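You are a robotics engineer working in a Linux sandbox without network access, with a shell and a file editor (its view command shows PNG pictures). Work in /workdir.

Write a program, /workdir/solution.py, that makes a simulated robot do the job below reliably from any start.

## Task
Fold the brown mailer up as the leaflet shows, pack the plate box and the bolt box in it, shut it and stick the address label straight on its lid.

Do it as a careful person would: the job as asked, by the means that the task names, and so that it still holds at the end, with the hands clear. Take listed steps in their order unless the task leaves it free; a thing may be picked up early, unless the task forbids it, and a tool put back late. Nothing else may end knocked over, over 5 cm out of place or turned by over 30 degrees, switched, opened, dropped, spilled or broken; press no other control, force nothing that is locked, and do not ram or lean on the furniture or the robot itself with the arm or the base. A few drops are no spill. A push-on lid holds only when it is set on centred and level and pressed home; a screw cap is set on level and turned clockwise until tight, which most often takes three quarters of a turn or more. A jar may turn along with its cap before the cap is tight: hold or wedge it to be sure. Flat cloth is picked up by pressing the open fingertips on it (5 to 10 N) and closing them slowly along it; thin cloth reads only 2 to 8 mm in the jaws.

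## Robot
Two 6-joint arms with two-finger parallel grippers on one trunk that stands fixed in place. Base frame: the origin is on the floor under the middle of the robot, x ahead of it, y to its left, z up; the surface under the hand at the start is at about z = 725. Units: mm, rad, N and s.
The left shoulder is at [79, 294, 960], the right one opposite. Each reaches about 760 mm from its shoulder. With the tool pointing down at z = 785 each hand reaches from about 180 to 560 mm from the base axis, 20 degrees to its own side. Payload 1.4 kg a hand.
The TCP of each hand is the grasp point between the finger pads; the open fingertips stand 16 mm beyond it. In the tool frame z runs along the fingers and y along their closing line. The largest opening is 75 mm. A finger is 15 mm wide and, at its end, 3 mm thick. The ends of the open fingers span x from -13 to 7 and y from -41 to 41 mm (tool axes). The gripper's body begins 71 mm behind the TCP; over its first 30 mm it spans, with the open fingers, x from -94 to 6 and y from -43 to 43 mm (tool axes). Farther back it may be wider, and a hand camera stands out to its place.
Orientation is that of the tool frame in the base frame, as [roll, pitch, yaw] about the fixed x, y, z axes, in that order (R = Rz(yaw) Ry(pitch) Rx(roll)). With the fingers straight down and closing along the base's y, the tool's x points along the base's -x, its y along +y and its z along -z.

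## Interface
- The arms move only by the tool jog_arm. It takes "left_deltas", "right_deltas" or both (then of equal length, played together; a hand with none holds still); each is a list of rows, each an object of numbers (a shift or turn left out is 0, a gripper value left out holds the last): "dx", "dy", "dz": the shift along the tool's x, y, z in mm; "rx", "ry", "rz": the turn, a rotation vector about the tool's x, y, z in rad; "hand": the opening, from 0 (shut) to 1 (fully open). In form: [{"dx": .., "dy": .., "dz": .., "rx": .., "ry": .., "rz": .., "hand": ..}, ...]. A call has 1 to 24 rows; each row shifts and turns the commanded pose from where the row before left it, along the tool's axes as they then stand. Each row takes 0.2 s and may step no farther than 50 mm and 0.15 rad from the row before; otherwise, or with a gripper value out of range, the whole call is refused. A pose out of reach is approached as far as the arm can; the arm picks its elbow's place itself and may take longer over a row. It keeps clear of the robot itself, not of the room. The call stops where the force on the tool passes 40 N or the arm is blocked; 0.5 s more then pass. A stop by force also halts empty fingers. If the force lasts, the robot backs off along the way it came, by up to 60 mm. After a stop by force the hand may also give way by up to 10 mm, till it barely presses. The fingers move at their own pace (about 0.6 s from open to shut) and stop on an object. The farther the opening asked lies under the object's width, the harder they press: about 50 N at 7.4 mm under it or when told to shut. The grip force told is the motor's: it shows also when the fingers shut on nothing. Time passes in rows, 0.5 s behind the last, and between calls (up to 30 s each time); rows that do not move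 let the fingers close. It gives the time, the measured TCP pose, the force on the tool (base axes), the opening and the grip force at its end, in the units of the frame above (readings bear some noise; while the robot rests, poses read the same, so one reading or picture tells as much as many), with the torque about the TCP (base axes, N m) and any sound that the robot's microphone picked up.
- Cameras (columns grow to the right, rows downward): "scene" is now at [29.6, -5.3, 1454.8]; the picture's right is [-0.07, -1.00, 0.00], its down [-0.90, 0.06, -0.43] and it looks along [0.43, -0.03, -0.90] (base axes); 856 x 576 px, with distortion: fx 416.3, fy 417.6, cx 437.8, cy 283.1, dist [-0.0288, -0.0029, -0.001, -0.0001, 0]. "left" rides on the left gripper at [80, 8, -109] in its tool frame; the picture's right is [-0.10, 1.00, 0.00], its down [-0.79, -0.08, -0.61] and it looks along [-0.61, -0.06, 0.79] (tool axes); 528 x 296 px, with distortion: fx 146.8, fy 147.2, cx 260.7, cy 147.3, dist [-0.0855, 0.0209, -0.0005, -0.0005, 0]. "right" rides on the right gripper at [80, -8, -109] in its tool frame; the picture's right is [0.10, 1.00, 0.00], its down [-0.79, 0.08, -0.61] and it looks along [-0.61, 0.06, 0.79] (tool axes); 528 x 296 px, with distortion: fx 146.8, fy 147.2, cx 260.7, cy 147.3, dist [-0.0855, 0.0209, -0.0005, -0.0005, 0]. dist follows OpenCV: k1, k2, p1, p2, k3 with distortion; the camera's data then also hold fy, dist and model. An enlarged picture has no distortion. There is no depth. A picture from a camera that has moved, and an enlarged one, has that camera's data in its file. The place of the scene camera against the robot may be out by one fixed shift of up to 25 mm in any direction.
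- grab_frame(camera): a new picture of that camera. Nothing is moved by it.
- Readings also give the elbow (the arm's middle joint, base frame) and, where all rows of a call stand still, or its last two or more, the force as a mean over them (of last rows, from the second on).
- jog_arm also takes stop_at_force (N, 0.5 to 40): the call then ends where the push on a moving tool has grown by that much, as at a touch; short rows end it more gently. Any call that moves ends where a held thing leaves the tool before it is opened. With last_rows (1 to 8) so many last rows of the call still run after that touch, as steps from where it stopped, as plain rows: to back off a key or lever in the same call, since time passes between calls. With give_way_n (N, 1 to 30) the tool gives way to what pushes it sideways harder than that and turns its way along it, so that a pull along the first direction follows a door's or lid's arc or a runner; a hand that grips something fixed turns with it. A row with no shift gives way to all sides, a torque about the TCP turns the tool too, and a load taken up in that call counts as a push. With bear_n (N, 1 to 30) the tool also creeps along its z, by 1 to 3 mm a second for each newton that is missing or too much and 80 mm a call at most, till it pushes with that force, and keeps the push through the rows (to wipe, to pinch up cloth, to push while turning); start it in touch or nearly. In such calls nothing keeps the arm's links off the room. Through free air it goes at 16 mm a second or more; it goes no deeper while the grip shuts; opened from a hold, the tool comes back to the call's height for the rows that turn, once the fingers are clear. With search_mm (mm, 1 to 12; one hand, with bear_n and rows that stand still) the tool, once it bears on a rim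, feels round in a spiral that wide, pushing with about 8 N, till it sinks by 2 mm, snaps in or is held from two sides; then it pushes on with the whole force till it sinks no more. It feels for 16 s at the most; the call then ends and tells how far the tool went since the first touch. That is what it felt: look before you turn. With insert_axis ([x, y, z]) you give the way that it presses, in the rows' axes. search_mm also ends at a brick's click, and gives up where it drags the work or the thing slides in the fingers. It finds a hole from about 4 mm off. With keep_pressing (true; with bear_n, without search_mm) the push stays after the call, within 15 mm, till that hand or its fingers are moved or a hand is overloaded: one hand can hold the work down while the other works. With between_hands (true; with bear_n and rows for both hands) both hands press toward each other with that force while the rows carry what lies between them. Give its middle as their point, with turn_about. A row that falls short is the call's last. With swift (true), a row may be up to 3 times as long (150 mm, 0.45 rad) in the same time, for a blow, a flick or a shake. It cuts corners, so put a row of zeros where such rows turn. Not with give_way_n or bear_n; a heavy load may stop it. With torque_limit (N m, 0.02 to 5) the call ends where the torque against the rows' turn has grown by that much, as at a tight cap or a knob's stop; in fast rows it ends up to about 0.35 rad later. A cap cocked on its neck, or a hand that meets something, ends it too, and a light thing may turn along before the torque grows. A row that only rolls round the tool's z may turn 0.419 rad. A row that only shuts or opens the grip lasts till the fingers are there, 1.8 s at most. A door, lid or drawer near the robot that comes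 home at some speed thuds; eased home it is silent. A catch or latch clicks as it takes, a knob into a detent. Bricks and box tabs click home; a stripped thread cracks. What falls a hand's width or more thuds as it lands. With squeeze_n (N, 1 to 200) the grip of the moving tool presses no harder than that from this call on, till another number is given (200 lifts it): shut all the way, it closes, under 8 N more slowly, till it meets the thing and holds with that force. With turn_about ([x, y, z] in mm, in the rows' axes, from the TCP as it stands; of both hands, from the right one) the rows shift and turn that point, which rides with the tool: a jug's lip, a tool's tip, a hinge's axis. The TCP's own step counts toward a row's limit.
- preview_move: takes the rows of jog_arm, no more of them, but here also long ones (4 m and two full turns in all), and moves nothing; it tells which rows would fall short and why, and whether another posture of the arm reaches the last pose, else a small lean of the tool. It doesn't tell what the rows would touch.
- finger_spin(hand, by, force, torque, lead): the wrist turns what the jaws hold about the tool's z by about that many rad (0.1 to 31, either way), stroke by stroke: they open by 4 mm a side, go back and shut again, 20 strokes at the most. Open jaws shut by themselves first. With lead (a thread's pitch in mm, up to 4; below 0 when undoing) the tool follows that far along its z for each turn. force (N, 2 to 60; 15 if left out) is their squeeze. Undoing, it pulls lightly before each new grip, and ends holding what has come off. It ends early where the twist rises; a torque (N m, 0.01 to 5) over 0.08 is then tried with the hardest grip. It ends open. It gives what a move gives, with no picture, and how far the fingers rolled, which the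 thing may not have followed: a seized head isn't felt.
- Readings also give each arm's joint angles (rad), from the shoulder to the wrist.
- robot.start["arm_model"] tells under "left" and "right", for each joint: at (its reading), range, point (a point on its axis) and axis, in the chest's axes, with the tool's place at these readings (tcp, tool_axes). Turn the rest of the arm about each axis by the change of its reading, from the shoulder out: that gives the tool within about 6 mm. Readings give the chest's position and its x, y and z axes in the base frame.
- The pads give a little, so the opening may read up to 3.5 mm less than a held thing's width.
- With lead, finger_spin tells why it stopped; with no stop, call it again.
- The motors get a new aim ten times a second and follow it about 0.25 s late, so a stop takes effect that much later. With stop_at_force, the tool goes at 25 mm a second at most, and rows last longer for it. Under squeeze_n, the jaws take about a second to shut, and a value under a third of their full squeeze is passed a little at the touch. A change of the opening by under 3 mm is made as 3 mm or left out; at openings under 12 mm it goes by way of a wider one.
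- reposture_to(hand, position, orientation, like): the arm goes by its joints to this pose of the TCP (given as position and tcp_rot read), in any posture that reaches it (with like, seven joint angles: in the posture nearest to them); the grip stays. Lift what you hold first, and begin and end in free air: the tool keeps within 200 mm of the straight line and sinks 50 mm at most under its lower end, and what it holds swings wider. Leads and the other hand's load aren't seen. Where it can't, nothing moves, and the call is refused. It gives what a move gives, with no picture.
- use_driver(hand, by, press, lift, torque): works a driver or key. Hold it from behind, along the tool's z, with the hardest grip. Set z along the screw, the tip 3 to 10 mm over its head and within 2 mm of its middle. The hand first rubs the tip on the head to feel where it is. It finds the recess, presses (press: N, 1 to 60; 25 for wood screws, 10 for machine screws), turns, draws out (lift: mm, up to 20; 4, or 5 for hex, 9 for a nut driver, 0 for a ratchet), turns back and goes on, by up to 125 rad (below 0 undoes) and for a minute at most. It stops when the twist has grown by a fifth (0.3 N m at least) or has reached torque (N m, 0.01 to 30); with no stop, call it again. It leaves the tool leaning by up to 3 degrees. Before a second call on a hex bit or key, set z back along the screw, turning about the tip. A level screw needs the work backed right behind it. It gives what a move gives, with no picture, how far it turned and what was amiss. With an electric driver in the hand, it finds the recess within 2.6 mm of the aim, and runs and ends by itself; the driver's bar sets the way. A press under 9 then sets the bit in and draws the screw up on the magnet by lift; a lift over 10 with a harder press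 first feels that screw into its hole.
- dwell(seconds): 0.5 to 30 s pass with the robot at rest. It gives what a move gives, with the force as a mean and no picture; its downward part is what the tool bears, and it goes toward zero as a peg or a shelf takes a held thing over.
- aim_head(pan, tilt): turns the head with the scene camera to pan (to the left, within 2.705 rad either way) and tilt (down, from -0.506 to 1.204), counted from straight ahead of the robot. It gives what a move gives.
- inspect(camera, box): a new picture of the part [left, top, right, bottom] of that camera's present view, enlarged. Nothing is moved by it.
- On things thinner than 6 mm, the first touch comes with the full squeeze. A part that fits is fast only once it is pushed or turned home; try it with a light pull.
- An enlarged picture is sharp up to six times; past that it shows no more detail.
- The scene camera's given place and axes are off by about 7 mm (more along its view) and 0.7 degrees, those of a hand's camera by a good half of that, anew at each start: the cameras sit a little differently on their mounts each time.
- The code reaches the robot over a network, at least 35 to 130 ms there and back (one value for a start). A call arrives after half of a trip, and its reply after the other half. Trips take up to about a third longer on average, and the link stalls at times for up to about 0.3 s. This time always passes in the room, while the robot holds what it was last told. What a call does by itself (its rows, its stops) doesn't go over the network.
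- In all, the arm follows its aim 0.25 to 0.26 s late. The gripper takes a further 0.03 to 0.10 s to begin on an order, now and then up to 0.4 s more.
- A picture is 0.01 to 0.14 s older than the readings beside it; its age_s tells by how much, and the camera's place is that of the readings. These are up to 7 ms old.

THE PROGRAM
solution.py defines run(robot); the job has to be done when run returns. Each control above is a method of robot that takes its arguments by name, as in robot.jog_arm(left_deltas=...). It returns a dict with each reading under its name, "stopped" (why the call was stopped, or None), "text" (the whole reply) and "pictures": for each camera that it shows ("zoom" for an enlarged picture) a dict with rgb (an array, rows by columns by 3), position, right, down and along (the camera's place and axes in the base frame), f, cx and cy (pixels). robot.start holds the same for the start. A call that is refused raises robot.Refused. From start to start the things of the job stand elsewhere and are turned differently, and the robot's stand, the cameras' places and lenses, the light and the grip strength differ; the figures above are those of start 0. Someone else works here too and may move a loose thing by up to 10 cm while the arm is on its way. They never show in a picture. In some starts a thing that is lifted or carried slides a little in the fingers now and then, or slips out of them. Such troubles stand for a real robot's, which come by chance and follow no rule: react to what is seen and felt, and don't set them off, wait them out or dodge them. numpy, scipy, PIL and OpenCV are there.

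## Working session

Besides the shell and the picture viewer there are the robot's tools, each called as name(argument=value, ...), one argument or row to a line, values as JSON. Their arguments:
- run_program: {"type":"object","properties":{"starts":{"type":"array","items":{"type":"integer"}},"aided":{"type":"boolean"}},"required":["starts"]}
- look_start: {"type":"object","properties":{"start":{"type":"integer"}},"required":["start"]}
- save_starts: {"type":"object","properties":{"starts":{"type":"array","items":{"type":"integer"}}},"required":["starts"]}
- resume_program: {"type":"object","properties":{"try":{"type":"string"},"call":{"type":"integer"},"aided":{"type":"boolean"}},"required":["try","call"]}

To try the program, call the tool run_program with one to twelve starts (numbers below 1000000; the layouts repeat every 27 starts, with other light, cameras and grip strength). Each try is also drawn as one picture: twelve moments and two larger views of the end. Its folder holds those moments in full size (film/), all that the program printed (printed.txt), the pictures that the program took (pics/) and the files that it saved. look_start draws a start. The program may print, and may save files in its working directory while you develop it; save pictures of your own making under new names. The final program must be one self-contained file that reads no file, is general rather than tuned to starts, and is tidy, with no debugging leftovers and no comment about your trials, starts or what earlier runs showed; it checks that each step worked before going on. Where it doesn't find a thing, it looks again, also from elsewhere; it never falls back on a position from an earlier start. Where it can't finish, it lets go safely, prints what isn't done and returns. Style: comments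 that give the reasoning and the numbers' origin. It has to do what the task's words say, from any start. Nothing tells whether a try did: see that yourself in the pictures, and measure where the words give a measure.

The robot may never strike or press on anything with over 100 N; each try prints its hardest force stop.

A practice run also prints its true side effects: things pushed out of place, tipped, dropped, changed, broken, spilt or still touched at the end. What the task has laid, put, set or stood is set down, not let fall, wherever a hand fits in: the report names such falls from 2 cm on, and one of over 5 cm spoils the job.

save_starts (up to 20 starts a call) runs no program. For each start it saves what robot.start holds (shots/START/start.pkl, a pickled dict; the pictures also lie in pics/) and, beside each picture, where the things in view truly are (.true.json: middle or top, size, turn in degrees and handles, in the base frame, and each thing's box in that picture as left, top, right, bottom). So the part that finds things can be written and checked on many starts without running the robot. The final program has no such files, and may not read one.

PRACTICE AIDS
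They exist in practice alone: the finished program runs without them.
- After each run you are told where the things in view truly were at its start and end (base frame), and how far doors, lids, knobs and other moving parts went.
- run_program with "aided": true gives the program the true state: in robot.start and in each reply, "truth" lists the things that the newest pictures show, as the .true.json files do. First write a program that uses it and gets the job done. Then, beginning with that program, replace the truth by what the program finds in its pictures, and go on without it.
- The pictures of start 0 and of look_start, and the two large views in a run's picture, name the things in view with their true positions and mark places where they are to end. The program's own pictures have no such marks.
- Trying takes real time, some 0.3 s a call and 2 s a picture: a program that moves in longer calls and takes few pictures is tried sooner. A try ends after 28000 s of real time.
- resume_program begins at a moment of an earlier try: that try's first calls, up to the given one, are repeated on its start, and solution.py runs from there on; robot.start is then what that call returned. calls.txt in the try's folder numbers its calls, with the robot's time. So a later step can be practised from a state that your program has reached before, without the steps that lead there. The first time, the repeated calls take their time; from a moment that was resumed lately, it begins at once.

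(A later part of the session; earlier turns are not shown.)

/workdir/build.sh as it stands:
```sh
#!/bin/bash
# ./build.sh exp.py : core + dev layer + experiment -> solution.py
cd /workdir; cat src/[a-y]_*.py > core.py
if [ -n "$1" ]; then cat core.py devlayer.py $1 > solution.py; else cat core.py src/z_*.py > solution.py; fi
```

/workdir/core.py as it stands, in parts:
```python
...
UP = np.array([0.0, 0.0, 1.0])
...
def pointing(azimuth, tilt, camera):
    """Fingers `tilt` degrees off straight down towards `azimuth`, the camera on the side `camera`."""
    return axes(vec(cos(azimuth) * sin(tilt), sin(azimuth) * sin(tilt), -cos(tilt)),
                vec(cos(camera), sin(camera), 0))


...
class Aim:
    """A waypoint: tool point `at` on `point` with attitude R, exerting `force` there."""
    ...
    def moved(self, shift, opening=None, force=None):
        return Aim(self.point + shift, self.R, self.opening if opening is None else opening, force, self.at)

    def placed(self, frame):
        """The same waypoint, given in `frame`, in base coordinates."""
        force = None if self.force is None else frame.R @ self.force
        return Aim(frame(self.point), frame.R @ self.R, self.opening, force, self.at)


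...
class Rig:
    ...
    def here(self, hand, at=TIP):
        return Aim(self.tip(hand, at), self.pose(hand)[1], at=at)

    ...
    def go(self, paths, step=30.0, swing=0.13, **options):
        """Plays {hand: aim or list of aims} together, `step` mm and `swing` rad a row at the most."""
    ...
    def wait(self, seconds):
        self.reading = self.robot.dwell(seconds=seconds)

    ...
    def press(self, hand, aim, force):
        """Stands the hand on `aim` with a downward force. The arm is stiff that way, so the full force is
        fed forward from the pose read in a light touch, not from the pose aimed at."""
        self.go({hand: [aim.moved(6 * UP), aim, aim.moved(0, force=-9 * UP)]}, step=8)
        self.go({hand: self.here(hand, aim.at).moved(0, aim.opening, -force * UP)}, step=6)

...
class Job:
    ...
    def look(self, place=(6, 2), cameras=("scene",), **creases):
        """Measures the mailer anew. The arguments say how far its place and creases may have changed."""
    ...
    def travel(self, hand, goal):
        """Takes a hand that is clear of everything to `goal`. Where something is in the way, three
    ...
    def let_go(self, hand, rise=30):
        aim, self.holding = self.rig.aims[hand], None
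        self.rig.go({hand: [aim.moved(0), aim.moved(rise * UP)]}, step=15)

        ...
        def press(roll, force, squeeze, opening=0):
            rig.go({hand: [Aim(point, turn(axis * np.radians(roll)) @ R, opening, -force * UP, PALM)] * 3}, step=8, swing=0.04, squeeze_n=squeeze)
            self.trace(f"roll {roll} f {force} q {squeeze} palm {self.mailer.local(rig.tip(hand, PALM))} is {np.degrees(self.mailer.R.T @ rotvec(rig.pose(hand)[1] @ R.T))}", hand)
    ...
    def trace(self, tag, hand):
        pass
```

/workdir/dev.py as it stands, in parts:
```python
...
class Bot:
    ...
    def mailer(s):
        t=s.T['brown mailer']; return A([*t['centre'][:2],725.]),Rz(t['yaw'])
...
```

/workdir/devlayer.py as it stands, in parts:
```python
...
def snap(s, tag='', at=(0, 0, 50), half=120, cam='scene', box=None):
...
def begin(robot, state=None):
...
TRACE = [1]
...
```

View /workdir/tmp/v.jpg

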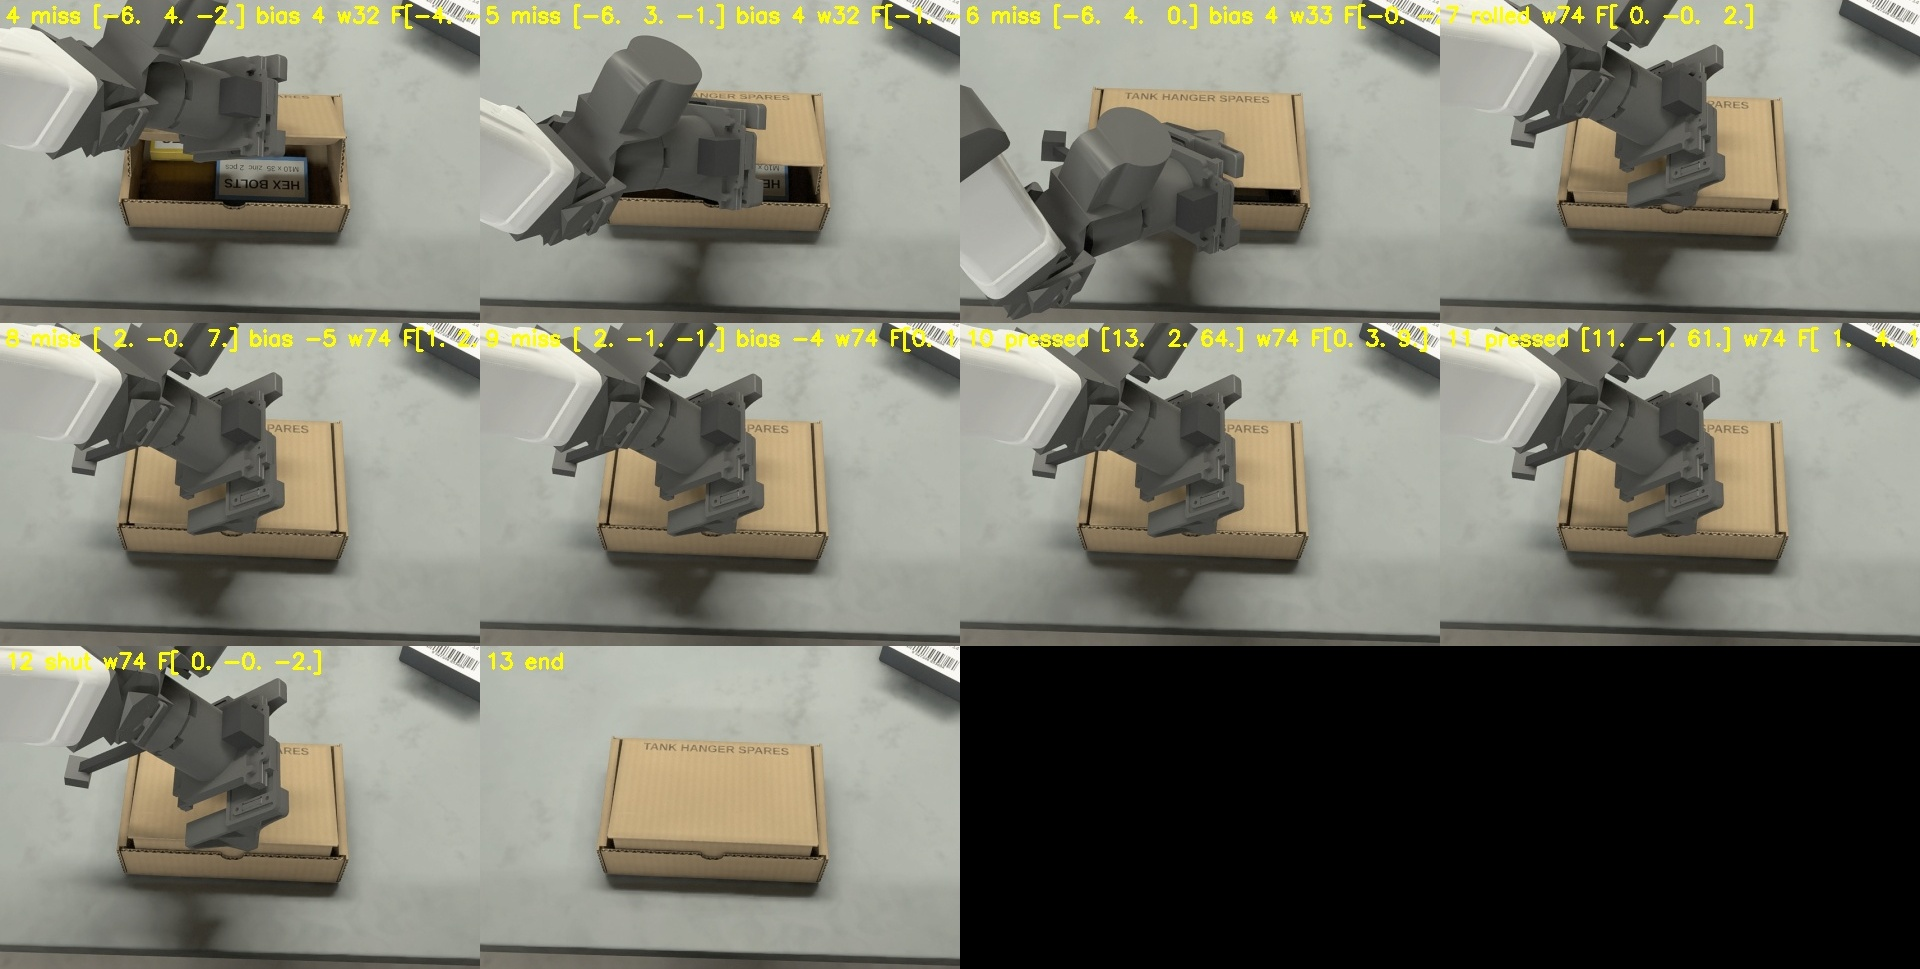

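```bash
cd /workdir
cat > exp.py <<'EOF'
@guarded
def run(robot):
    job = begin(robot, '/workdir/runs/089_start10/shut.pkl'); rig = job.rig; TRACE[0] = 1; DEC[0] = 1; ONLY[0] = 'lid|tuck|back wall|front wall'
    job.snap('begin')
    job.look(place=(10, 5), lid=12, tuck=10)
    R = job.mailer.R.T @ pointing(0, 0, 180)
    aim = Aim((0, -40, 66), R, 0).placed(job.mailer)
    job.travel('left', aim.moved(50 * UP))
    rig.press('left', aim, 12); job.trace('12', 'left')
    for f in (20, 27):
        rig.go({'left': rig.here('left').moved(0, 0, -f * UP)}, step=6); job.trace(f'{f}', 'left')
    job.let_go('left'); job.trace('off', 'left')
    rig.press('left', aim, 15); rig.wait(30); rig.wait(30)
    rig.go({'left': [aim.moved(0), aim.moved(30 * UP)]}, step=1.5); job.trace('off slowly', 'left')
    rig.wait(30); job.trace('later', 'left')
EOF
./build.sh exp.py; python3 dry.py 10 'WARN|holder|attempt [0-9][0-9][0-9]|pusher|grip |NEAR'
```

```text
dry ok 11 calls 119 s; cpu 0.4
```

resume_program(
  try="089_start10",
  call=577,
  aided=true,
)

```text
start 10: the program ran to its end; ended at 1224 s after 23 calls; force stops 0; side effects: none; picture: runs/090_start10/film.png
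truly, at the start (base frame, mm): brown mailer middle [394.0, 21.0, 726.0], turned -90.0 degrees; plate box middle [336.0, 366.0, 735.0], turned -179.0 degrees; brown mailer inside top [398.0, 21.0, 728.0], turned -90.0 degrees; bolt box middle [536.0, 351.0, 734.0], turned 176.0 degrees; address label middle [570.0, -256.0, 800.0], turned -124.0 degrees; brown mailer left inner wall middle [394.0, 230.0, 726.0], turned to 0.0 degrees (shut 90.0, open 0.0); brown mailer left wall top middle [394.0, 196.0, 726.0], turned to 0.0 degrees (shut 90.0, open 0.0); brown mailer left outer wall middle [394.0, 161.0, 726.0], turned to 0.0 degrees (shut 90.0, open 0.0); brown mailer right front ear middle [302.0, -111.0, 726.0], turned to -0.0 degrees (shut 90.0, open 0.0); brown mailer front wall middle [301.0, 21.0, 726.0], turned to 0.0 degrees (shut 90.0, open 0.0); brown mailer left front ear middle [302.0, 153.0, 726.0], turned to -0.0 degrees (shut 90.0, open 0.0); brown mailer left back ear middle [486.0, 153.0, 726.0], turned to 0.0 degrees (shut 90.0, open 0.0); brown mailer right outer wall middle [394.0, -119.0, 726.0], turned to 0.0 degrees (shut 90.0, open 0.0); brown mailer right wall top middle [393.0, -154.0, 726.0], turned to 0.0 degrees (shut 90.0, open 0.0); brown mailer right inner wall middle [393.0, -188.0, 726.0], turned to 0.0 degrees (shut 90.0, open 0.0); brown mailer right back ear middle [485.0, -112.0, 726.0], turned to 0.0 degrees (shut 90.0, open 0.0)
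truly, at the end (base frame, mm): brown mailer middle [379.0, -6.0, 726.0], turned -91.0 degrees; plate box middle [415.0, 23.0, 738.0], turned 90.0 degrees; brown mailer inside top [383.0, -6.0, 728.0], turned -91.0 degrees; bolt box middle [365.0, -33.0, 737.0], turned 90.0 degrees; address label middle [570.0, -256.0, 800.0], turned -124.0 degrees; brown mailer lid middle [380.0, -6.0, 787.0], turned to 91.0 degrees (shut 90.0, open 0.0); brown mailer front wall middle [317.0, -5.0, 758.0], turned to 89.2 degrees (shut 90.0, open 0.0); brown mailer tuck flap middle [321.0, -5.0, 757.0], turned to 89.9 degrees (shut 90.0, open 0.0); brown mailer right wall top middle [378.0, -111.0, 790.0], turned to 87.1 degrees (shut 90.0, open 0.0); brown mailer left wall top middle [381.0, 100.0, 790.0], turned to 86.7 degrees (shut 90.0, open 0.0); brown mailer right lid wing middle [378.0, -103.0, 764.0], turned to 89.1 degrees (shut 90.0, open 0.0); brown mailer left lid wing middle [381.0, 92.0, 764.0], turned to 89.1 degrees (shut 90.0, open 0.0); brown mailer back wall middle [440.0, -7.0, 758.0], turned to 91.2 degrees (shut 90.0, open 0.0); brown mailer right front ear middle [343.0, -110.0, 757.0], turned to 89.5 degrees (shut 90.0, open 0.0); brown mailer left front ear middle [346.0, 100.0, 757.0], turned to 89.5 degrees (shut 90.0, open 0.0); brown mailer right inner wall middle [378.0, -107.0, 759.0], turned to 92.3 degrees (shut 90.0, open 0.0)
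truly, parts that move: brown mailer left inner wall turns from 90 (shut) to 0 (open) degrees: 0 at the start, 0 to 92.6 on the way, 92.6 at the end; brown mailer left wall top turns from 90 (shut) to 0 (open) degrees: 0 at the start, 0 to 86.9 on the way, 86.7 at the end; brown mailer left outer wall turns from 90 (shut) to 0 (open) degrees: 0 at the start, 0 to 89.6 on the way, 89.6 at the end; brown mailer right front ear turns from 90 (shut) to 0 (open) degrees: -0 at the start, -0 to 89.5 on the way, 89.5 at the end; brown mailer front wall turns from 90 (shut) to 0 (open) degrees: 0 at the start, 0 to 90.9 on the way, 89.2 at the end; brown mailer left front ear turns from 90 (shut) to 0 (open) degrees: -0 at the start, -0 to 89.6 on the way, 89.5 at the end; brown mailer left back ear turns from 90 (shut) to 0 (open) degrees: 0 at the start, 0 to 0 on the way, 0 at the end; brown mailer right outer wall turns from 90 (shut) to 0 (open) degrees: 0 at the start, 0 to 89.6 on the way, 89.6 at the end
```

```bash
cd /workdir && ./L 70
```

```text
/workdir/runs/090_start10/
SNAP 0 1101s begin: Lwing=88.8 Rwing=88.8 | [379.0, -6.0 -91
 look share 0.87 moved [-1 -5.] -1.2 front=88~0.4 back=91~0.4 lid=97~1.4 tuck=90~10.0 left front ear=87~1.5 left back ear=92~1.5 left wing=85~1.5 left outer=90~0.4 lef
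 true Lfe=90 Linner=92 Louter=90 Ltop=87 Lwing=89 Rfe=90 Rinner=92 Router=90 Rtop=87 Rwing=89 | err [-5 6.] 0.8 at [379.0, -6.0, 726.0]
SNAP 2 1110s 12 w0 F[-0 -1 14.]: Lwing=89.1 Rwing=89.1 back=91.2 front=89.3 lid=91.0 tuck=91.4 | [379.0, -6.0 -91
SNAP 3 1112s 20 w0 F[ 0 0 21.]: Lwing=89.1 Rwing=89.1 back=91.2 front=89.3 lid=91.1 tuck=91.4 | [379.0, -6.0 -91
SNAP 4 1113s 27 w0 F[ 0 0 31.]: Lwing=89.1 Rwing=89.1 back=91.2 front=89.3 lid=91.1 tuck=91.3 | [379.0, -6.0 -91
SNAP 5 1116s off w0 F[-2 -1 -1.]: Lwing=89.1 Rwing=89.1 back=91.2 front=89.2 lid=91.0 tuck=91.3 | [379.0, -6.0 -91
SNAP 6 1194s off slowly w0 F[-1 -1 0.]: Lwing=89.1 Rwing=89.1 back=91.2 front=89.2 lid=91.0 tuck=89.9 | [379.0, -6.0 -91
SNAP 7 1224s later w0 F[0 0 1.]: Lwing=89.1 Rwing=89.1 back=91.2 front=89.2 lid=91.0 tuck=89.9 | [379.0, -6.0 -91
```

```bash
cd /workdir && cat > exp.py <<'EOF'
@guarded
def run(robot):
    job = begin(robot, '/workdir/runs/089_start10/shut.pkl'); rig = job.rig; TRACE[0] = 1; DEC[0] = 1; ONLY[0] = 'lid$|tuck|back wall|front wall'
    R = job.mailer.R.T @ pointing(0, 0, 180)
    aim = Aim((0, -40, 66), R, 0).placed(job.mailer)
    job.travel('left', aim.moved(50 * UP))
    for f in (3, 5, 7, 10, 13, 17, 22):
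        rig.go({'left': [aim.moved(6 * UP), aim.moved(-2 * UP), aim.moved(-2 * UP, force=-f * UP)]}, step=8)
        job.trace(f'{f}', 'left')
        job.let_go('left', 40); job.trace('off', 'left')
EOF
./build.sh exp.py; python3 dry.py 10 'WARN|holder|attempt [0-9][0-9][0-9]|pusher|grip |NEAR'; cat src/d_see.py
```

```text
dry ok 15 calls 37 s; cpu 0.5


# ---------------------------------------------------------------- pictures

class View:
    """A picture with its camera. `balls` are the parts of the robot that may hide things in it."""

    def __init__(self, picture, balls, error=(np.eye(3), np.zeros(3))):
        rgb = cv2.GaussianBlur(picture["rgb"].astype(np.float32), (0, 0), 0.7)
        total = rgb.sum(-1) + 30
        # Card differs from table and robot by its warm hue, in shadows too; its faces differ by light.
        self.rgb, self.warm, self.light = rgb, (rgb[..., 0] - rgb[..., 2]) / total, np.log(total)
        self.size = vec(rgb.shape[1], rgb.shape[0])
        u, _, v = np.linalg.svd(np.column_stack([picture[k] for k in ("right", "down", "along")]))
        self.told = np.array(picture["position"], float), u @ v
        self.eye, self.R, self.balls = error[0] @ self.told[0] + error[1], error[0] @ self.told[1], balls
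        self.focal, self.centre = vec(picture["f"], picture.get("fy", picture["f"])), vec(picture["cx"], picture["cy"])
        self.dist = np.array(picture.get("dist", np.zeros(5)), float)

    def project(self, points):
        p = (points - self.eye) @ self.R
        x, y = np.moveaxis(p[..., :2] / np.maximum(p[..., 2:], 1e-3), -1, 0)
        k1, k2, p1, p2, k3 = self.dist
        r2 = x * x + y * y
        g = 1 + np.minimum(r2, 6) * (k1 + np.minimum(r2, 6) * k2)
        bent = np.stack([x * g + 2 * p1 * x * y + p2 * (r2 + 2 * x * x), y * g + p1 * (r2 + 2 * y * y) + 2 * p2 * x * y], -1)
        return np.clip(self.centre + self.focal * bent, -9999, 9999)

    def rays(self, pixels):
        seen = (np.asarray(pixels, float).reshape(-1, 1, 2) - self.centre) / self.focal
        flat = cv2.undistortPointsIter(seen, np.eye(3), self.dist, None, None, (3, 30, 1e-6)).reshape(-1, 2)
        return unit(np.c_[flat, np.ones(len(flat))] @ self.R.T)

    def on_level(self, pixels, z):
        rays = self.rays(pixels)
        return self.eye + rays * ((z - self.eye[2]) / rays[:, 2:])

    def sample(self, image, pixels):
        """The image's values at pixels of shape (rows, columns, 2)."""
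        return cv2.remap(image, pixels.astype(np.float32), None, cv2.INTER_LINEAR, borderMode=cv2.BORDER_REPLICATE)

    def shows(self, points, margin=4):
        """Which points lie in the picture, with no part of the robot before them."""
        pixels, sight = self.project(points), points - self.eye
        inside = ((pixels > 4) & (pixels < self.size - 5)).all(-1) & (sight @ self.R[:, 2] > 15)
        centres, radii = self.balls[0] - self.eye, self.balls[1] + margin
        far = np.linalg.norm(centres, axis=1) > radii + 12      # the camera's own housing hides nothing
        centres, radii, length = centres[far], radii[far], np.linalg.norm(sight, axis=-1)[:, None]
        along = np.clip(sight @ centres.T / length, 0, length)
        squared = (centres ** 2).sum(1) - 2 * along * (sight @ centres.T / length) + along ** 2
        return inside & (squared > radii ** 2).all(1)

    def move(self, shift, rotation):
        self.eye, self.R = self.eye + shift, turn(rotation) @ self.R

    def error(self):
        """The rigid motion from where the camera was said to be to where it is now taken to be."""
        Q = self.R @ self.told[1].T
        return Q, self.eye - Q @ self.told[0]

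    def gradient(self, points, normals):
        """How the points' pictures move along the picture's `normals` per mm in space."""
        steps = self.project(points[:, None] + 0.1 * np.eye(3)) - self.project(points)[:, None]
        return (steps * normals[:, None]).sum(-1) / 0.1

    def profiles(self, image, pixels, normals, reach):
        """The image's slope across edges, from `reach` pixels inside to as many outside."""
        across = np.arange(-reach - 1, reach + 2)[:, None] * normals[:, None]
        along = normals[:, None, ::-1] * (1, -1)
        values = sum(self.sample(image, pixels[:, None] + across + k * along) for k in (-1.5, 0, 1.5)) / 3
        return values[:, 2:] - values[:, :-2]


def peaks(strength, reach):
    """The place (pixels from the middle) and height of the best peak in each row, near ones preferred."""
    offsets = np.arange(-reach, reach + 1)
    top = np.zeros_like(strength)
    top[:, 1:-1] = strength[:, 1:-1] * (strength[:, 1:-1] >= np.maximum(strength[:, :-2], strength[:, 2:]))
    best = np.clip((np.minimum(top, 4) * np.exp(-0.7 * (offsets / reach) ** 2)).argmax(1), 1, 2 * reach - 1)
    a, b, c = (strength[np.arange(len(best)), best + k] for k in (-1, 0, 1))
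    return offsets[best] + np.clip(0.5 * (c - a) / np.maximum(2 * b - a - c, 1e-6), -1, 1), top[np.arange(len(best)), best]


# ---------------------------------------------------------------- seeing the mailer

NAMES = list(PANELS)
CREASES = NAMES[1:]


def _outlines(pitch=5):
    """Points along every panel's outline: panel, place, outward direction; and the panels as a map."""
    rows, chart = [], np.zeros((len(NAMES), 900, 1000), np.uint8)
    for i, name in enumerate(NAMES):
        outline = np.array(PANELS[name][3], float)
        cv2.fillPoly(chart[i], [np.round((outline + (250, 135)) * 2).astype(np.int32)], 1)
        sense = np.sign(cv2.contourArea(outline.astype(np.float32), True))
        for a, b in zip(outline, np.roll(outline, -1, 0)):
            count = int(np.linalg.norm(b - a) / pitch) + 1
            out = sense * unit(b - a)[::-1] * (1, -1)
            rows += [(i, *(a + (b - a) * (k + 0.5) / count), 0, *out, 0) for k in range(count)]
    rows = np.array(rows)
    return rows[:, 0].astype(int), rows[:, 1:4], rows[:, 4:], chart


RIM_PANEL, RIM_POINT, RIM_OUT, CHART = _outlines()
# CARRIES[i, j]: turning crease j moves panel i.
CARRIES = np.zeros((len(NAMES), len(NAMES)), bool)
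for _i, _name in enumerate(NAMES[1:], 1):
    CARRIES[_i] = CARRIES[NAMES.index(PANELS[_name][0])] | (np.arange(len(NAMES)) == _i)


class Card:
    """The mailer in a given place and shape, as a camera would see it."""

    def __init__(self, frame, angles):
        poses = panel_poses(angles)
        self.frame, self.angles = frame, angles
        self.R = np.array([frame.R @ poses[name][0] for name in NAMES])
        self.t = np.array([frame(poses[name][1]) for name in NAMES])

    def cast(self, eye, rays):
        """Distances along the rays to every panel (inf for a miss), as rays by panels."""
        origin = np.einsum("pji,pj->pi", self.R, eye - self.t)
        way = np.einsum("pji,nj->npi", self.R, rays)
        distance = -origin[:, 2] / (way[..., 2] + 1e-12)
        cell = np.clip((origin[:, :2] + way[..., :2] * distance[..., None] + (250, 135)) * 2 + 0.5, 0, (999, 899)).astype(int)
        hit = CHART[np.arange(len(NAMES)), cell[..., 1], cell[..., 0]] * (distance > 0)
        return np.where(hit, distance, np.inf)

    def rim(self, view):
        """The outline points that show as edges: their numbers, places, pixels and outward normals
        in the picture, and whether other card lies behind them."""
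        R = self.R[RIM_PANEL]
        points = np.einsum("nij,nj->ni", R, RIM_POINT) + self.t[RIM_PANEL]
        out, face = np.einsum("nij,nj->ni", R, RIM_OUT), R[..., 2]
        rays = unit(points - view.eye)
        aside = unit(np.cross(rays, np.cross(face, out)) + 1e-9)
        aside *= np.sign((aside * out).sum(1, keepdims=True))
        # Of the card's two faces, the one that reaches farther out makes the outline.
        points = points + CARD / 2 * np.sign((aside * face).sum(1, keepdims=True)) * face
        length = np.linalg.norm(points - view.eye, axis=1)
        keep = np.flatnonzero(view.shows(points) & (np.abs((rays * face).sum(1)) > 0.08))
        points, aside, length, panel = points[keep], aside[keep], length[keep], RIM_PANEL[keep]
        inside = self.cast(view.eye, unit(points - 2.5 * aside - view.eye))
        inside[np.arange(len(keep)), panel] = np.inf
        outside = self.cast(view.eye, unit(points + 3 * aside - view.eye))
        behind, depth = outside.argmin(1), outside.min(1)
        flush = (np.abs(depth - length) < 12) & (np.abs((self.R[behind, :, 2] * face[keep]).sum(1)) > 0.9)
        good = (inside.min(1) > length - 5) & (depth > length - 8) & ~flush & ((behind != panel) | np.isinf(depth))
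        keep, points, aside = keep[good], points[good], aside[good]
        pixels = view.project(points)
        along = unit(view.project(points + np.cross(face, out)[keep]) - pixels + 1e-9)
        normals = along[:, ::-1] * (1, -1)
        normals *= np.sign(((view.project(points + aside) - pixels) * normals).sum(1, keepdims=True))
        return keep, points, pixels, normals, np.isfinite(depth[good])

    def edges(self, view, reach):
        """The rim, and for each of its points how edge-like the picture is along its normal (1: just so)."""
        keep, points, pixels, normals, on_card = self.rim(view)
        if not len(keep):
            return keep, points, normals, np.zeros((0, 2 * reach + 1))
        # Across a card's edge the hue falls by about 0.08 within two pixels, the light changes by 10 % or more.
        hue = -view.profiles(view.warm, pixels, normals, reach) / 0.025
        light = np.abs(view.profiles(view.light, pixels, normals, reach)) / 0.05
        return keep, points, normals, np.where(on_card[:, None], np.minimum(light, 2 + 0.1 * light), hue)

    def motion(self, keep, points):
        """How the points move with x, y, yaw and each crease angle (mm per mm or degree)."""
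        axis = np.array([self.R[i] @ vec(PANELS[n][2][1], -PANELS[n][2][0], 0) for i, n in enumerate(CREASES, 1)])
        pivot = np.array([self.R[i] @ vec(*PANELS[n][1], 0) + self.t[i] for i, n in enumerate(CREASES, 1)])
        folds = np.cross(axis, points[:, None] - pivot) * CARRIES[RIM_PANEL[keep], 1:, None]
        spin = np.cross(UP, points - self.frame.origin)[:, None]
        return np.concatenate([np.tile(np.eye(3)[:2], (len(keep), 1, 1)), np.radians(spin), np.radians(folds)], 1)


def fit_card(views, card, slack, reaches=(16, 12, 8, 5, 4, 3, 3)):
    """Fits place and shape of the card, and the cameras' poses, to the edges in the views.
    `slack` gives how uncertain each is: "place" and "camera" as (mm, degrees), creases in degrees.
    Returns the card, the share of its outline that was found, and the remaining covariance."""
    mm, deg = slack.get("place", (0, 0))
    prior = [mm, mm, deg] + [slack.get(name, 0) for name in CREASES]
    own = len(prior)
    prior = np.array(prior + list(np.repeat(slack.get("camera", (0, 0)), 3)) * len(views), float) + 1e-4
    moved = np.zeros(len(prior))
    for reach in reaches:
        rows, errors, found = [], [], []
        for i, view in enumerate(views):
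            keep, points, normals, strength = card.edges(view, reach)
            offset, height = peaks(strength, reach)
            slope = view.gradient(points, normals)
            row = np.zeros((len(keep), len(prior)))
            row[:, :own] = (card.motion(keep, points) * slope[:, None]).sum(-1)
            row[:, own + 6 * i:own + 6 * i + 6] = np.c_[-slope, np.radians(np.cross(slope, points - view.eye))]
            # The outline is known to about 1 mm, and its picture to half a pixel.
            noise = np.hypot(0.5, np.linalg.norm(slope, axis=1))
            rows.append((row / noise[:, None])[height > 1])
            errors.append((offset / noise)[height > 1])
            found.append((height > 1) & (np.abs(offset) < 1.5 * noise))
        rows, errors, step = np.vstack(rows), np.concatenate(errors), np.zeros(len(prior))
        for scale in np.linspace(max(reach / 2, 1), max(reach / 6, 0.8), 4):
            # Neighbouring points err together, so four of them count as one.
            weight = 0.25 / (1 + ((errors - rows @ step) / scale) ** 2) ** 2
            normal = (rows.T * weight) @ rows + np.diag(prior ** -2.0)
            step = np.linalg.solve(normal, (rows.T * weight) @ errors - moved / prior ** 2)
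        moved += step
        frame = Frame(card.frame.origin + vec(*step[:2], 0), card.frame.yaw + step[2])
        card = Card(frame, {n: card.angles.get(n, 0.0) + d for n, d in zip(CREASES, step[3:])})
        for view, part in zip(views, step[own:].reshape(-1, 6)):
            view.move(part[:3], np.radians(part[3:]))
    found = np.concatenate(found)
    return card, found.sum() / (len(found) + 10), np.linalg.inv(normal)


class Map:
    """A view redrawn as if from straight above, for things at height z; rows run along x, columns along y."""

    LOW, HIGH = vec(140, -700), vec(900, 800)

    def __init__(self, view, z, cell):
        self.cell, self.z = cell, z
        x, y = np.meshgrid(*[np.arange(a, b, cell) for a, b in zip(self.LOW, self.HIGH)], indexing="ij")
        self.points = np.stack([x, y, 0 * x + z], -1)
        pixels = view.project(self.points)
        self.rgb, self.warm = view.sample(view.rgb, pixels), view.sample(view.warm, pixels)
        self.seen = view.shows(self.points.reshape(-1, 3)).reshape(x.shape)
        # Most of this part before the robot is bare table, which gives the camera's colour cast.
        self.middle = self.seen & (x > 320) & (x < 680) & (np.abs(y) < 550)


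def locate_card(view, angles, z):
    """Searches the whole table for the card in the given shape, by its brown outline."""
    chart = Map(view, z + CARD, 4)
    warm = chart.warm - np.percentile(chart.warm[chart.middle], 35)
    brown = (np.clip(warm / 0.03 - 2, -1, 1) * chart.seen * (warm < 0.25)).astype(np.float32)
    best, half = (-np.inf,), 100
    for yaw in range(-180, 180, 4):
        points = Frame(vec(400, 0, z), yaw)(card_points(angles))
        shadow = view.on_level(view.project(points), z + CARD)[:, :2] - (400, 0)
        mask = np.zeros((2 * half + 1,) * 2, np.uint8)
        mask[tuple(np.clip(np.round(shadow / chart.cell).astype(int) + half, 0, 2 * half).T)] = 1
        mask = cv2.morphologyEx(mask, cv2.MORPH_CLOSE, np.ones((6, 6)))
        kernel = 2.0 * mask - cv2.dilate(mask, np.ones((13, 13)))
        score = cv2.filter2D(brown, -1, kernel.astype(np.float32), borderType=cv2.BORDER_CONSTANT) / np.abs(kernel).sum()
        cell = np.unravel_index(score.argmax(), score.shape)
        if score[cell] > best[0]:
            best = score[cell], Frame(chart.points[cell] - CARD * UP, yaw)
    return best


class Calibration:
    """Finds the errors of both arms' readings from hand pictures of the flat blank. The blank's own place
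    is part of the answer, so that hands and scene camera end up in one frame."""

    def __init__(self, rig, frame):
        self.rig, self.first, self.shots = rig, frame, []
        self.slack = np.r_[Arm.SLACK, Arm.SLACK, 15, 15, 1]
        self.found = np.zeros(len(self.slack))

    def frame(self, found=None):
        x, y, yaw = (self.found if found is None else found)[-3:]
        return Frame(self.first.origin + vec(x, y, 0), self.first.yaw + yaw)

    def errors(self, hand, found):
        return found[:-3].reshape(2, -1)[HANDS.index(hand)]

    def add_view(self, hand, view, covariance):
        """Adds a hand picture whose pose has been fitted to the blank."""
        read, eye, R = self.rig.read(hand), self.frame().local(view.eye), self.frame().R.T @ view.R
        # Play in the joints adds about half a millimetre and a fifth of a degree to the picture's own doubt.
        white = np.linalg.inv(np.linalg.cholesky(covariance + np.diag(np.repeat((0.5, 0.2), 3) ** 2)))

        def miss(found):
            (Q, t), frame = self.rig.camera_error(hand, read, self.errors(hand, found)), self.frame(found)
            return white @ np.r_[frame(eye) - Q @ view.told[0] - t, np.degrees(rotvec(frame.R @ R @ (Q @ view.told[1]).T))]
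        return self.add(miss)

    def add_touch(self, hand):
        """Adds that the hand's fingertips now stand on the blank."""
        read = self.rig.read(hand)

        def miss(found):
            p, R = self.rig.arms[hand].true(*read, self.errors(hand, found))
            return vec(((p + R @ TIP)[2] - self.first.origin[2] - CARD) / 0.5)
        return self.add(miss)

    def add(self, miss):
        """Takes in a function that gives a measurement's misses in standard deviations."""
        here = miss(self.found)
        self.shots.append((miss, np.array([miss(self.found + 0.01 * d) - here for d in np.diag(self.slack)]).T / 0.01))
        slopes = np.vstack([slope for _, slope in self.shots])
        for scale in (50, 10, 6, 6):
            misses = [miss(self.found) for miss, _ in self.shots]
            weight = np.concatenate([0 * m + 1 / (1 + m @ m / scale ** 2) for m in misses])
            step = np.linalg.solve((slopes.T * weight) @ slopes + np.eye(len(self.slack)),
                                   (slopes.T * weight) @ np.concatenate(misses) + self.found / self.slack)
            self.found = self.found - step * self.slack
        for hand in HANDS:
            self.rig.arms[hand].errors = self.errors(hand, self.found)
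        return np.array([np.linalg.norm(m) for m in misses])
```

resume_program(
  try="089_start10",
  call=577,
  aided=true,
)

```text
start 10: the program ran to its end; ended at 1141 s after 30 calls; force stops 0; side effects: none; picture: runs/091_start10/film.png
truly, at the start (base frame, mm): brown mailer middle [394.0, 21.0, 726.0], turned -90.0 degrees; plate box middle [336.0, 366.0, 735.0], turned -179.0 degrees; brown mailer inside top [398.0, 21.0, 728.0], turned -90.0 degrees; bolt box middle [536.0, 351.0, 734.0], turned 176.0 degrees; address label middle [570.0, -256.0, 800.0], turned -124.0 degrees; brown mailer left inner wall middle [394.0, 230.0, 726.0], turned to 0.0 degrees (shut 90.0, open 0.0); brown mailer left wall top middle [394.0, 196.0, 726.0], turned to 0.0 degrees (shut 90.0, open 0.0); brown mailer left outer wall middle [394.0, 161.0, 726.0], turned to 0.0 degrees (shut 90.0, open 0.0); brown mailer right front ear middle [302.0, -111.0, 726.0], turned to -0.0 degrees (shut 90.0, open 0.0); brown mailer front wall middle [301.0, 21.0, 726.0], turned to 0.0 degrees (shut 90.0, open 0.0); brown mailer left front ear middle [302.0, 153.0, 726.0], turned to -0.0 degrees (shut 90.0, open 0.0); brown mailer left back ear middle [486.0, 153.0, 726.0], turned to 0.0 degrees (shut 90.0, open 0.0); brown mailer right outer wall middle [394.0, -119.0, 726.0], turned to 0.0 degrees (shut 90.0, open 0.0); brown mailer right wall top middle [393.0, -154.0, 726.0], turned to 0.0 degrees (shut 90.0, open 0.0); brown mailer right inner wall middle [393.0, -188.0, 726.0], turned to 0.0 degrees (shut 90.0, open 0.0); brown mailer right back ear middle [485.0, -112.0, 726.0], turned to 0.0 degrees (shut 90.0, open 0.0)
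truly, at the end (base frame, mm): brown mailer middle [379.0, -6.0, 726.0], turned -91.0 degrees; address label middle [570.0, -256.0, 800.0], turned -124.0 degrees; brown mailer lid middle [380.0, -6.0, 787.0], turned to 91.0 degrees (shut 90.0, open 0.0); brown mailer tuck flap middle [322.0, -5.0, 757.0], turned to 91.3 degrees (shut 90.0, open 0.0); brown mailer front wall middle [317.0, -5.0, 758.0], turned to 89.3 degrees (shut 90.0, open 0.0); brown mailer right wall top middle [378.0, -111.0, 790.0], turned to 87.1 degrees (shut 90.0, open 0.0); brown mailer left wall top middle [381.0, 100.0, 790.0], turned to 86.8 degrees (shut 90.0, open 0.0); brown mailer right lid wing middle [378.0, -103.0, 764.0], turned to 89.1 degrees (shut 90.0, open 0.0); brown mailer back wall middle [440.0, -7.0, 758.0], turned to 91.2 degrees (shut 90.0, open 0.0); brown mailer left lid wing middle [381.0, 92.0, 764.0], turned to 89.1 degrees (shut 90.0, open 0.0); brown mailer right front ear middle [344.0, -110.0, 757.0], turned to 89.5 degrees (shut 90.0, open 0.0); brown mailer right inner wall middle [378.0, -107.0, 759.0], turned to 92.2 degrees (shut 90.0, open 0.0); brown mailer left front ear middle [346.0, 100.0, 757.0], turned to 89.5 degrees (shut 90.0, open 0.0); brown mailer left inner wall middle [381.0, 96.0, 759.0], turned to 92.6 degrees (shut 90.0, open 0.0); brown mailer right outer wall middle [378.0, -114.0, 758.0], turned to 89.6 degrees (shut 90.0, open 0.0); brown mailer left outer wall middle [381.0, 103.0, 758.0], turned to 89.6 degrees (shut 90.0, open 0.0)
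truly, parts that move: brown mailer left inner wall turns from 90 (shut) to 0 (open) degrees: 0 at the start, 0 to 92.6 on the way, 92.6 at the end; brown mailer left wall top turns from 90 (shut) to 0 (open) degrees: 0 at the start, 0 to 86.8 on the way, 86.8 at the end; brown mailer left outer wall turns from 90 (shut) to 0 (open) degrees: 0 at the start, 0 to 89.6 on the way, 89.6 at the end; brown mailer right front ear turns from 90 (shut) to 0 (open) degrees: -0 at the start, -0 to 89.5 on the way, 89.5 at the end; brown mailer front wall turns from 90 (shut) to 0 (open) degrees: 0 at the start, 0 to 89.3 on the way, 89.3 at the end; brown mailer left front ear turns from 90 (shut) to 0 (open) degrees: -0 at the start, -0 to 89.5 on the way, 89.5 at the end; brown mailer left back ear turns from 90 (shut) to 0 (open) degrees: 0 at the start, 0 to 0 on the way, 0 at the end; brown mailer right outer wall turns from 90 (shut) to 0 (open) degrees: 0 at the start, 0 to 89.6 on the way, 89.6 at the end
```

```bash
cd /workdir && ./L 70
```

```text
/workdir/runs/091_start10/
SNAP 0 1108s 3 w0 F[0 1 5.]: back=91.2 front=89.3 lid=91.0 tuck=91.5 | [379.0, -6.0 -91
SNAP 1 1110s off w0 F[-1 -2 -1.]: back=91.2 front=89.3 lid=91.0 tuck=91.5 | [379.0, -6.0 -91
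SNAP 2 1112s 5 w0 F[ 1 -0 8.]: back=91.2 front=89.3 lid=91.0 tuck=91.5 | [379.0, -6.0 -91
SNAP 3 1114s off w0 F[2 1 1.]: back=91.2 front=89.3 lid=91.0 tuck=91.5 | [379.0, -6.0 -91
SNAP 4 1117s 7 w0 F[1 1 8.]: back=91.2 front=89.3 lid=91.0 tuck=91.5 | [379.0, -6.0 -91
SNAP 5 1118s off w0 F[-1 -1 -1.]: back=91.2 front=89.3 lid=91.0 tuck=91.5 | [379.0, -6.0 -91
SNAP 6 1122s 10 w0 F[ 1 0 12.]: back=91.2 front=89.3 lid=91.0 tuck=91.5 | [379.0, -6.0 -91
SNAP 7 1123s off w0 F[ 2 1 -1.]: back=91.2 front=89.3 lid=91.0 tuck=91.5 | [379.0, -6.0 -91
SNAP 8 1126s 13 w0 F[ 1 -2 16.]: back=91.2 front=89.3 lid=91.0 tuck=91.4 | [379.0, -6.0 -91
SNAP 9 1128s off w0 F[-0 1 -1.]: back=91.2 front=89.3 lid=91.0 tuck=91.4 | [379.0, -6.0 -91
SNAP 10 1132s 17 w0 F[ 0 1 20.]: back=91.2 front=89.3 lid=91.1 tuck=91.3 | [379.0, -6.0 -91
SNAP 11 1134s off w0 F[-1 -1 -1.]: back=91.2 front=89.3 lid=91.0 tuck=91.3 | [379.0, -6.0 -91
SNAP 12 1138s 22 w0 F[-0 -0 24.]: back=91.2 front=89.3 lid=91.1 tuck=91.3 | [379.0, -6.0 -91
SNAP 13 1141s off w0 F[-0 -1 -1.]: back=91.2 front=89.3 lid=91.0 tuck=91.3 | [379.0, -6.0 -91
```

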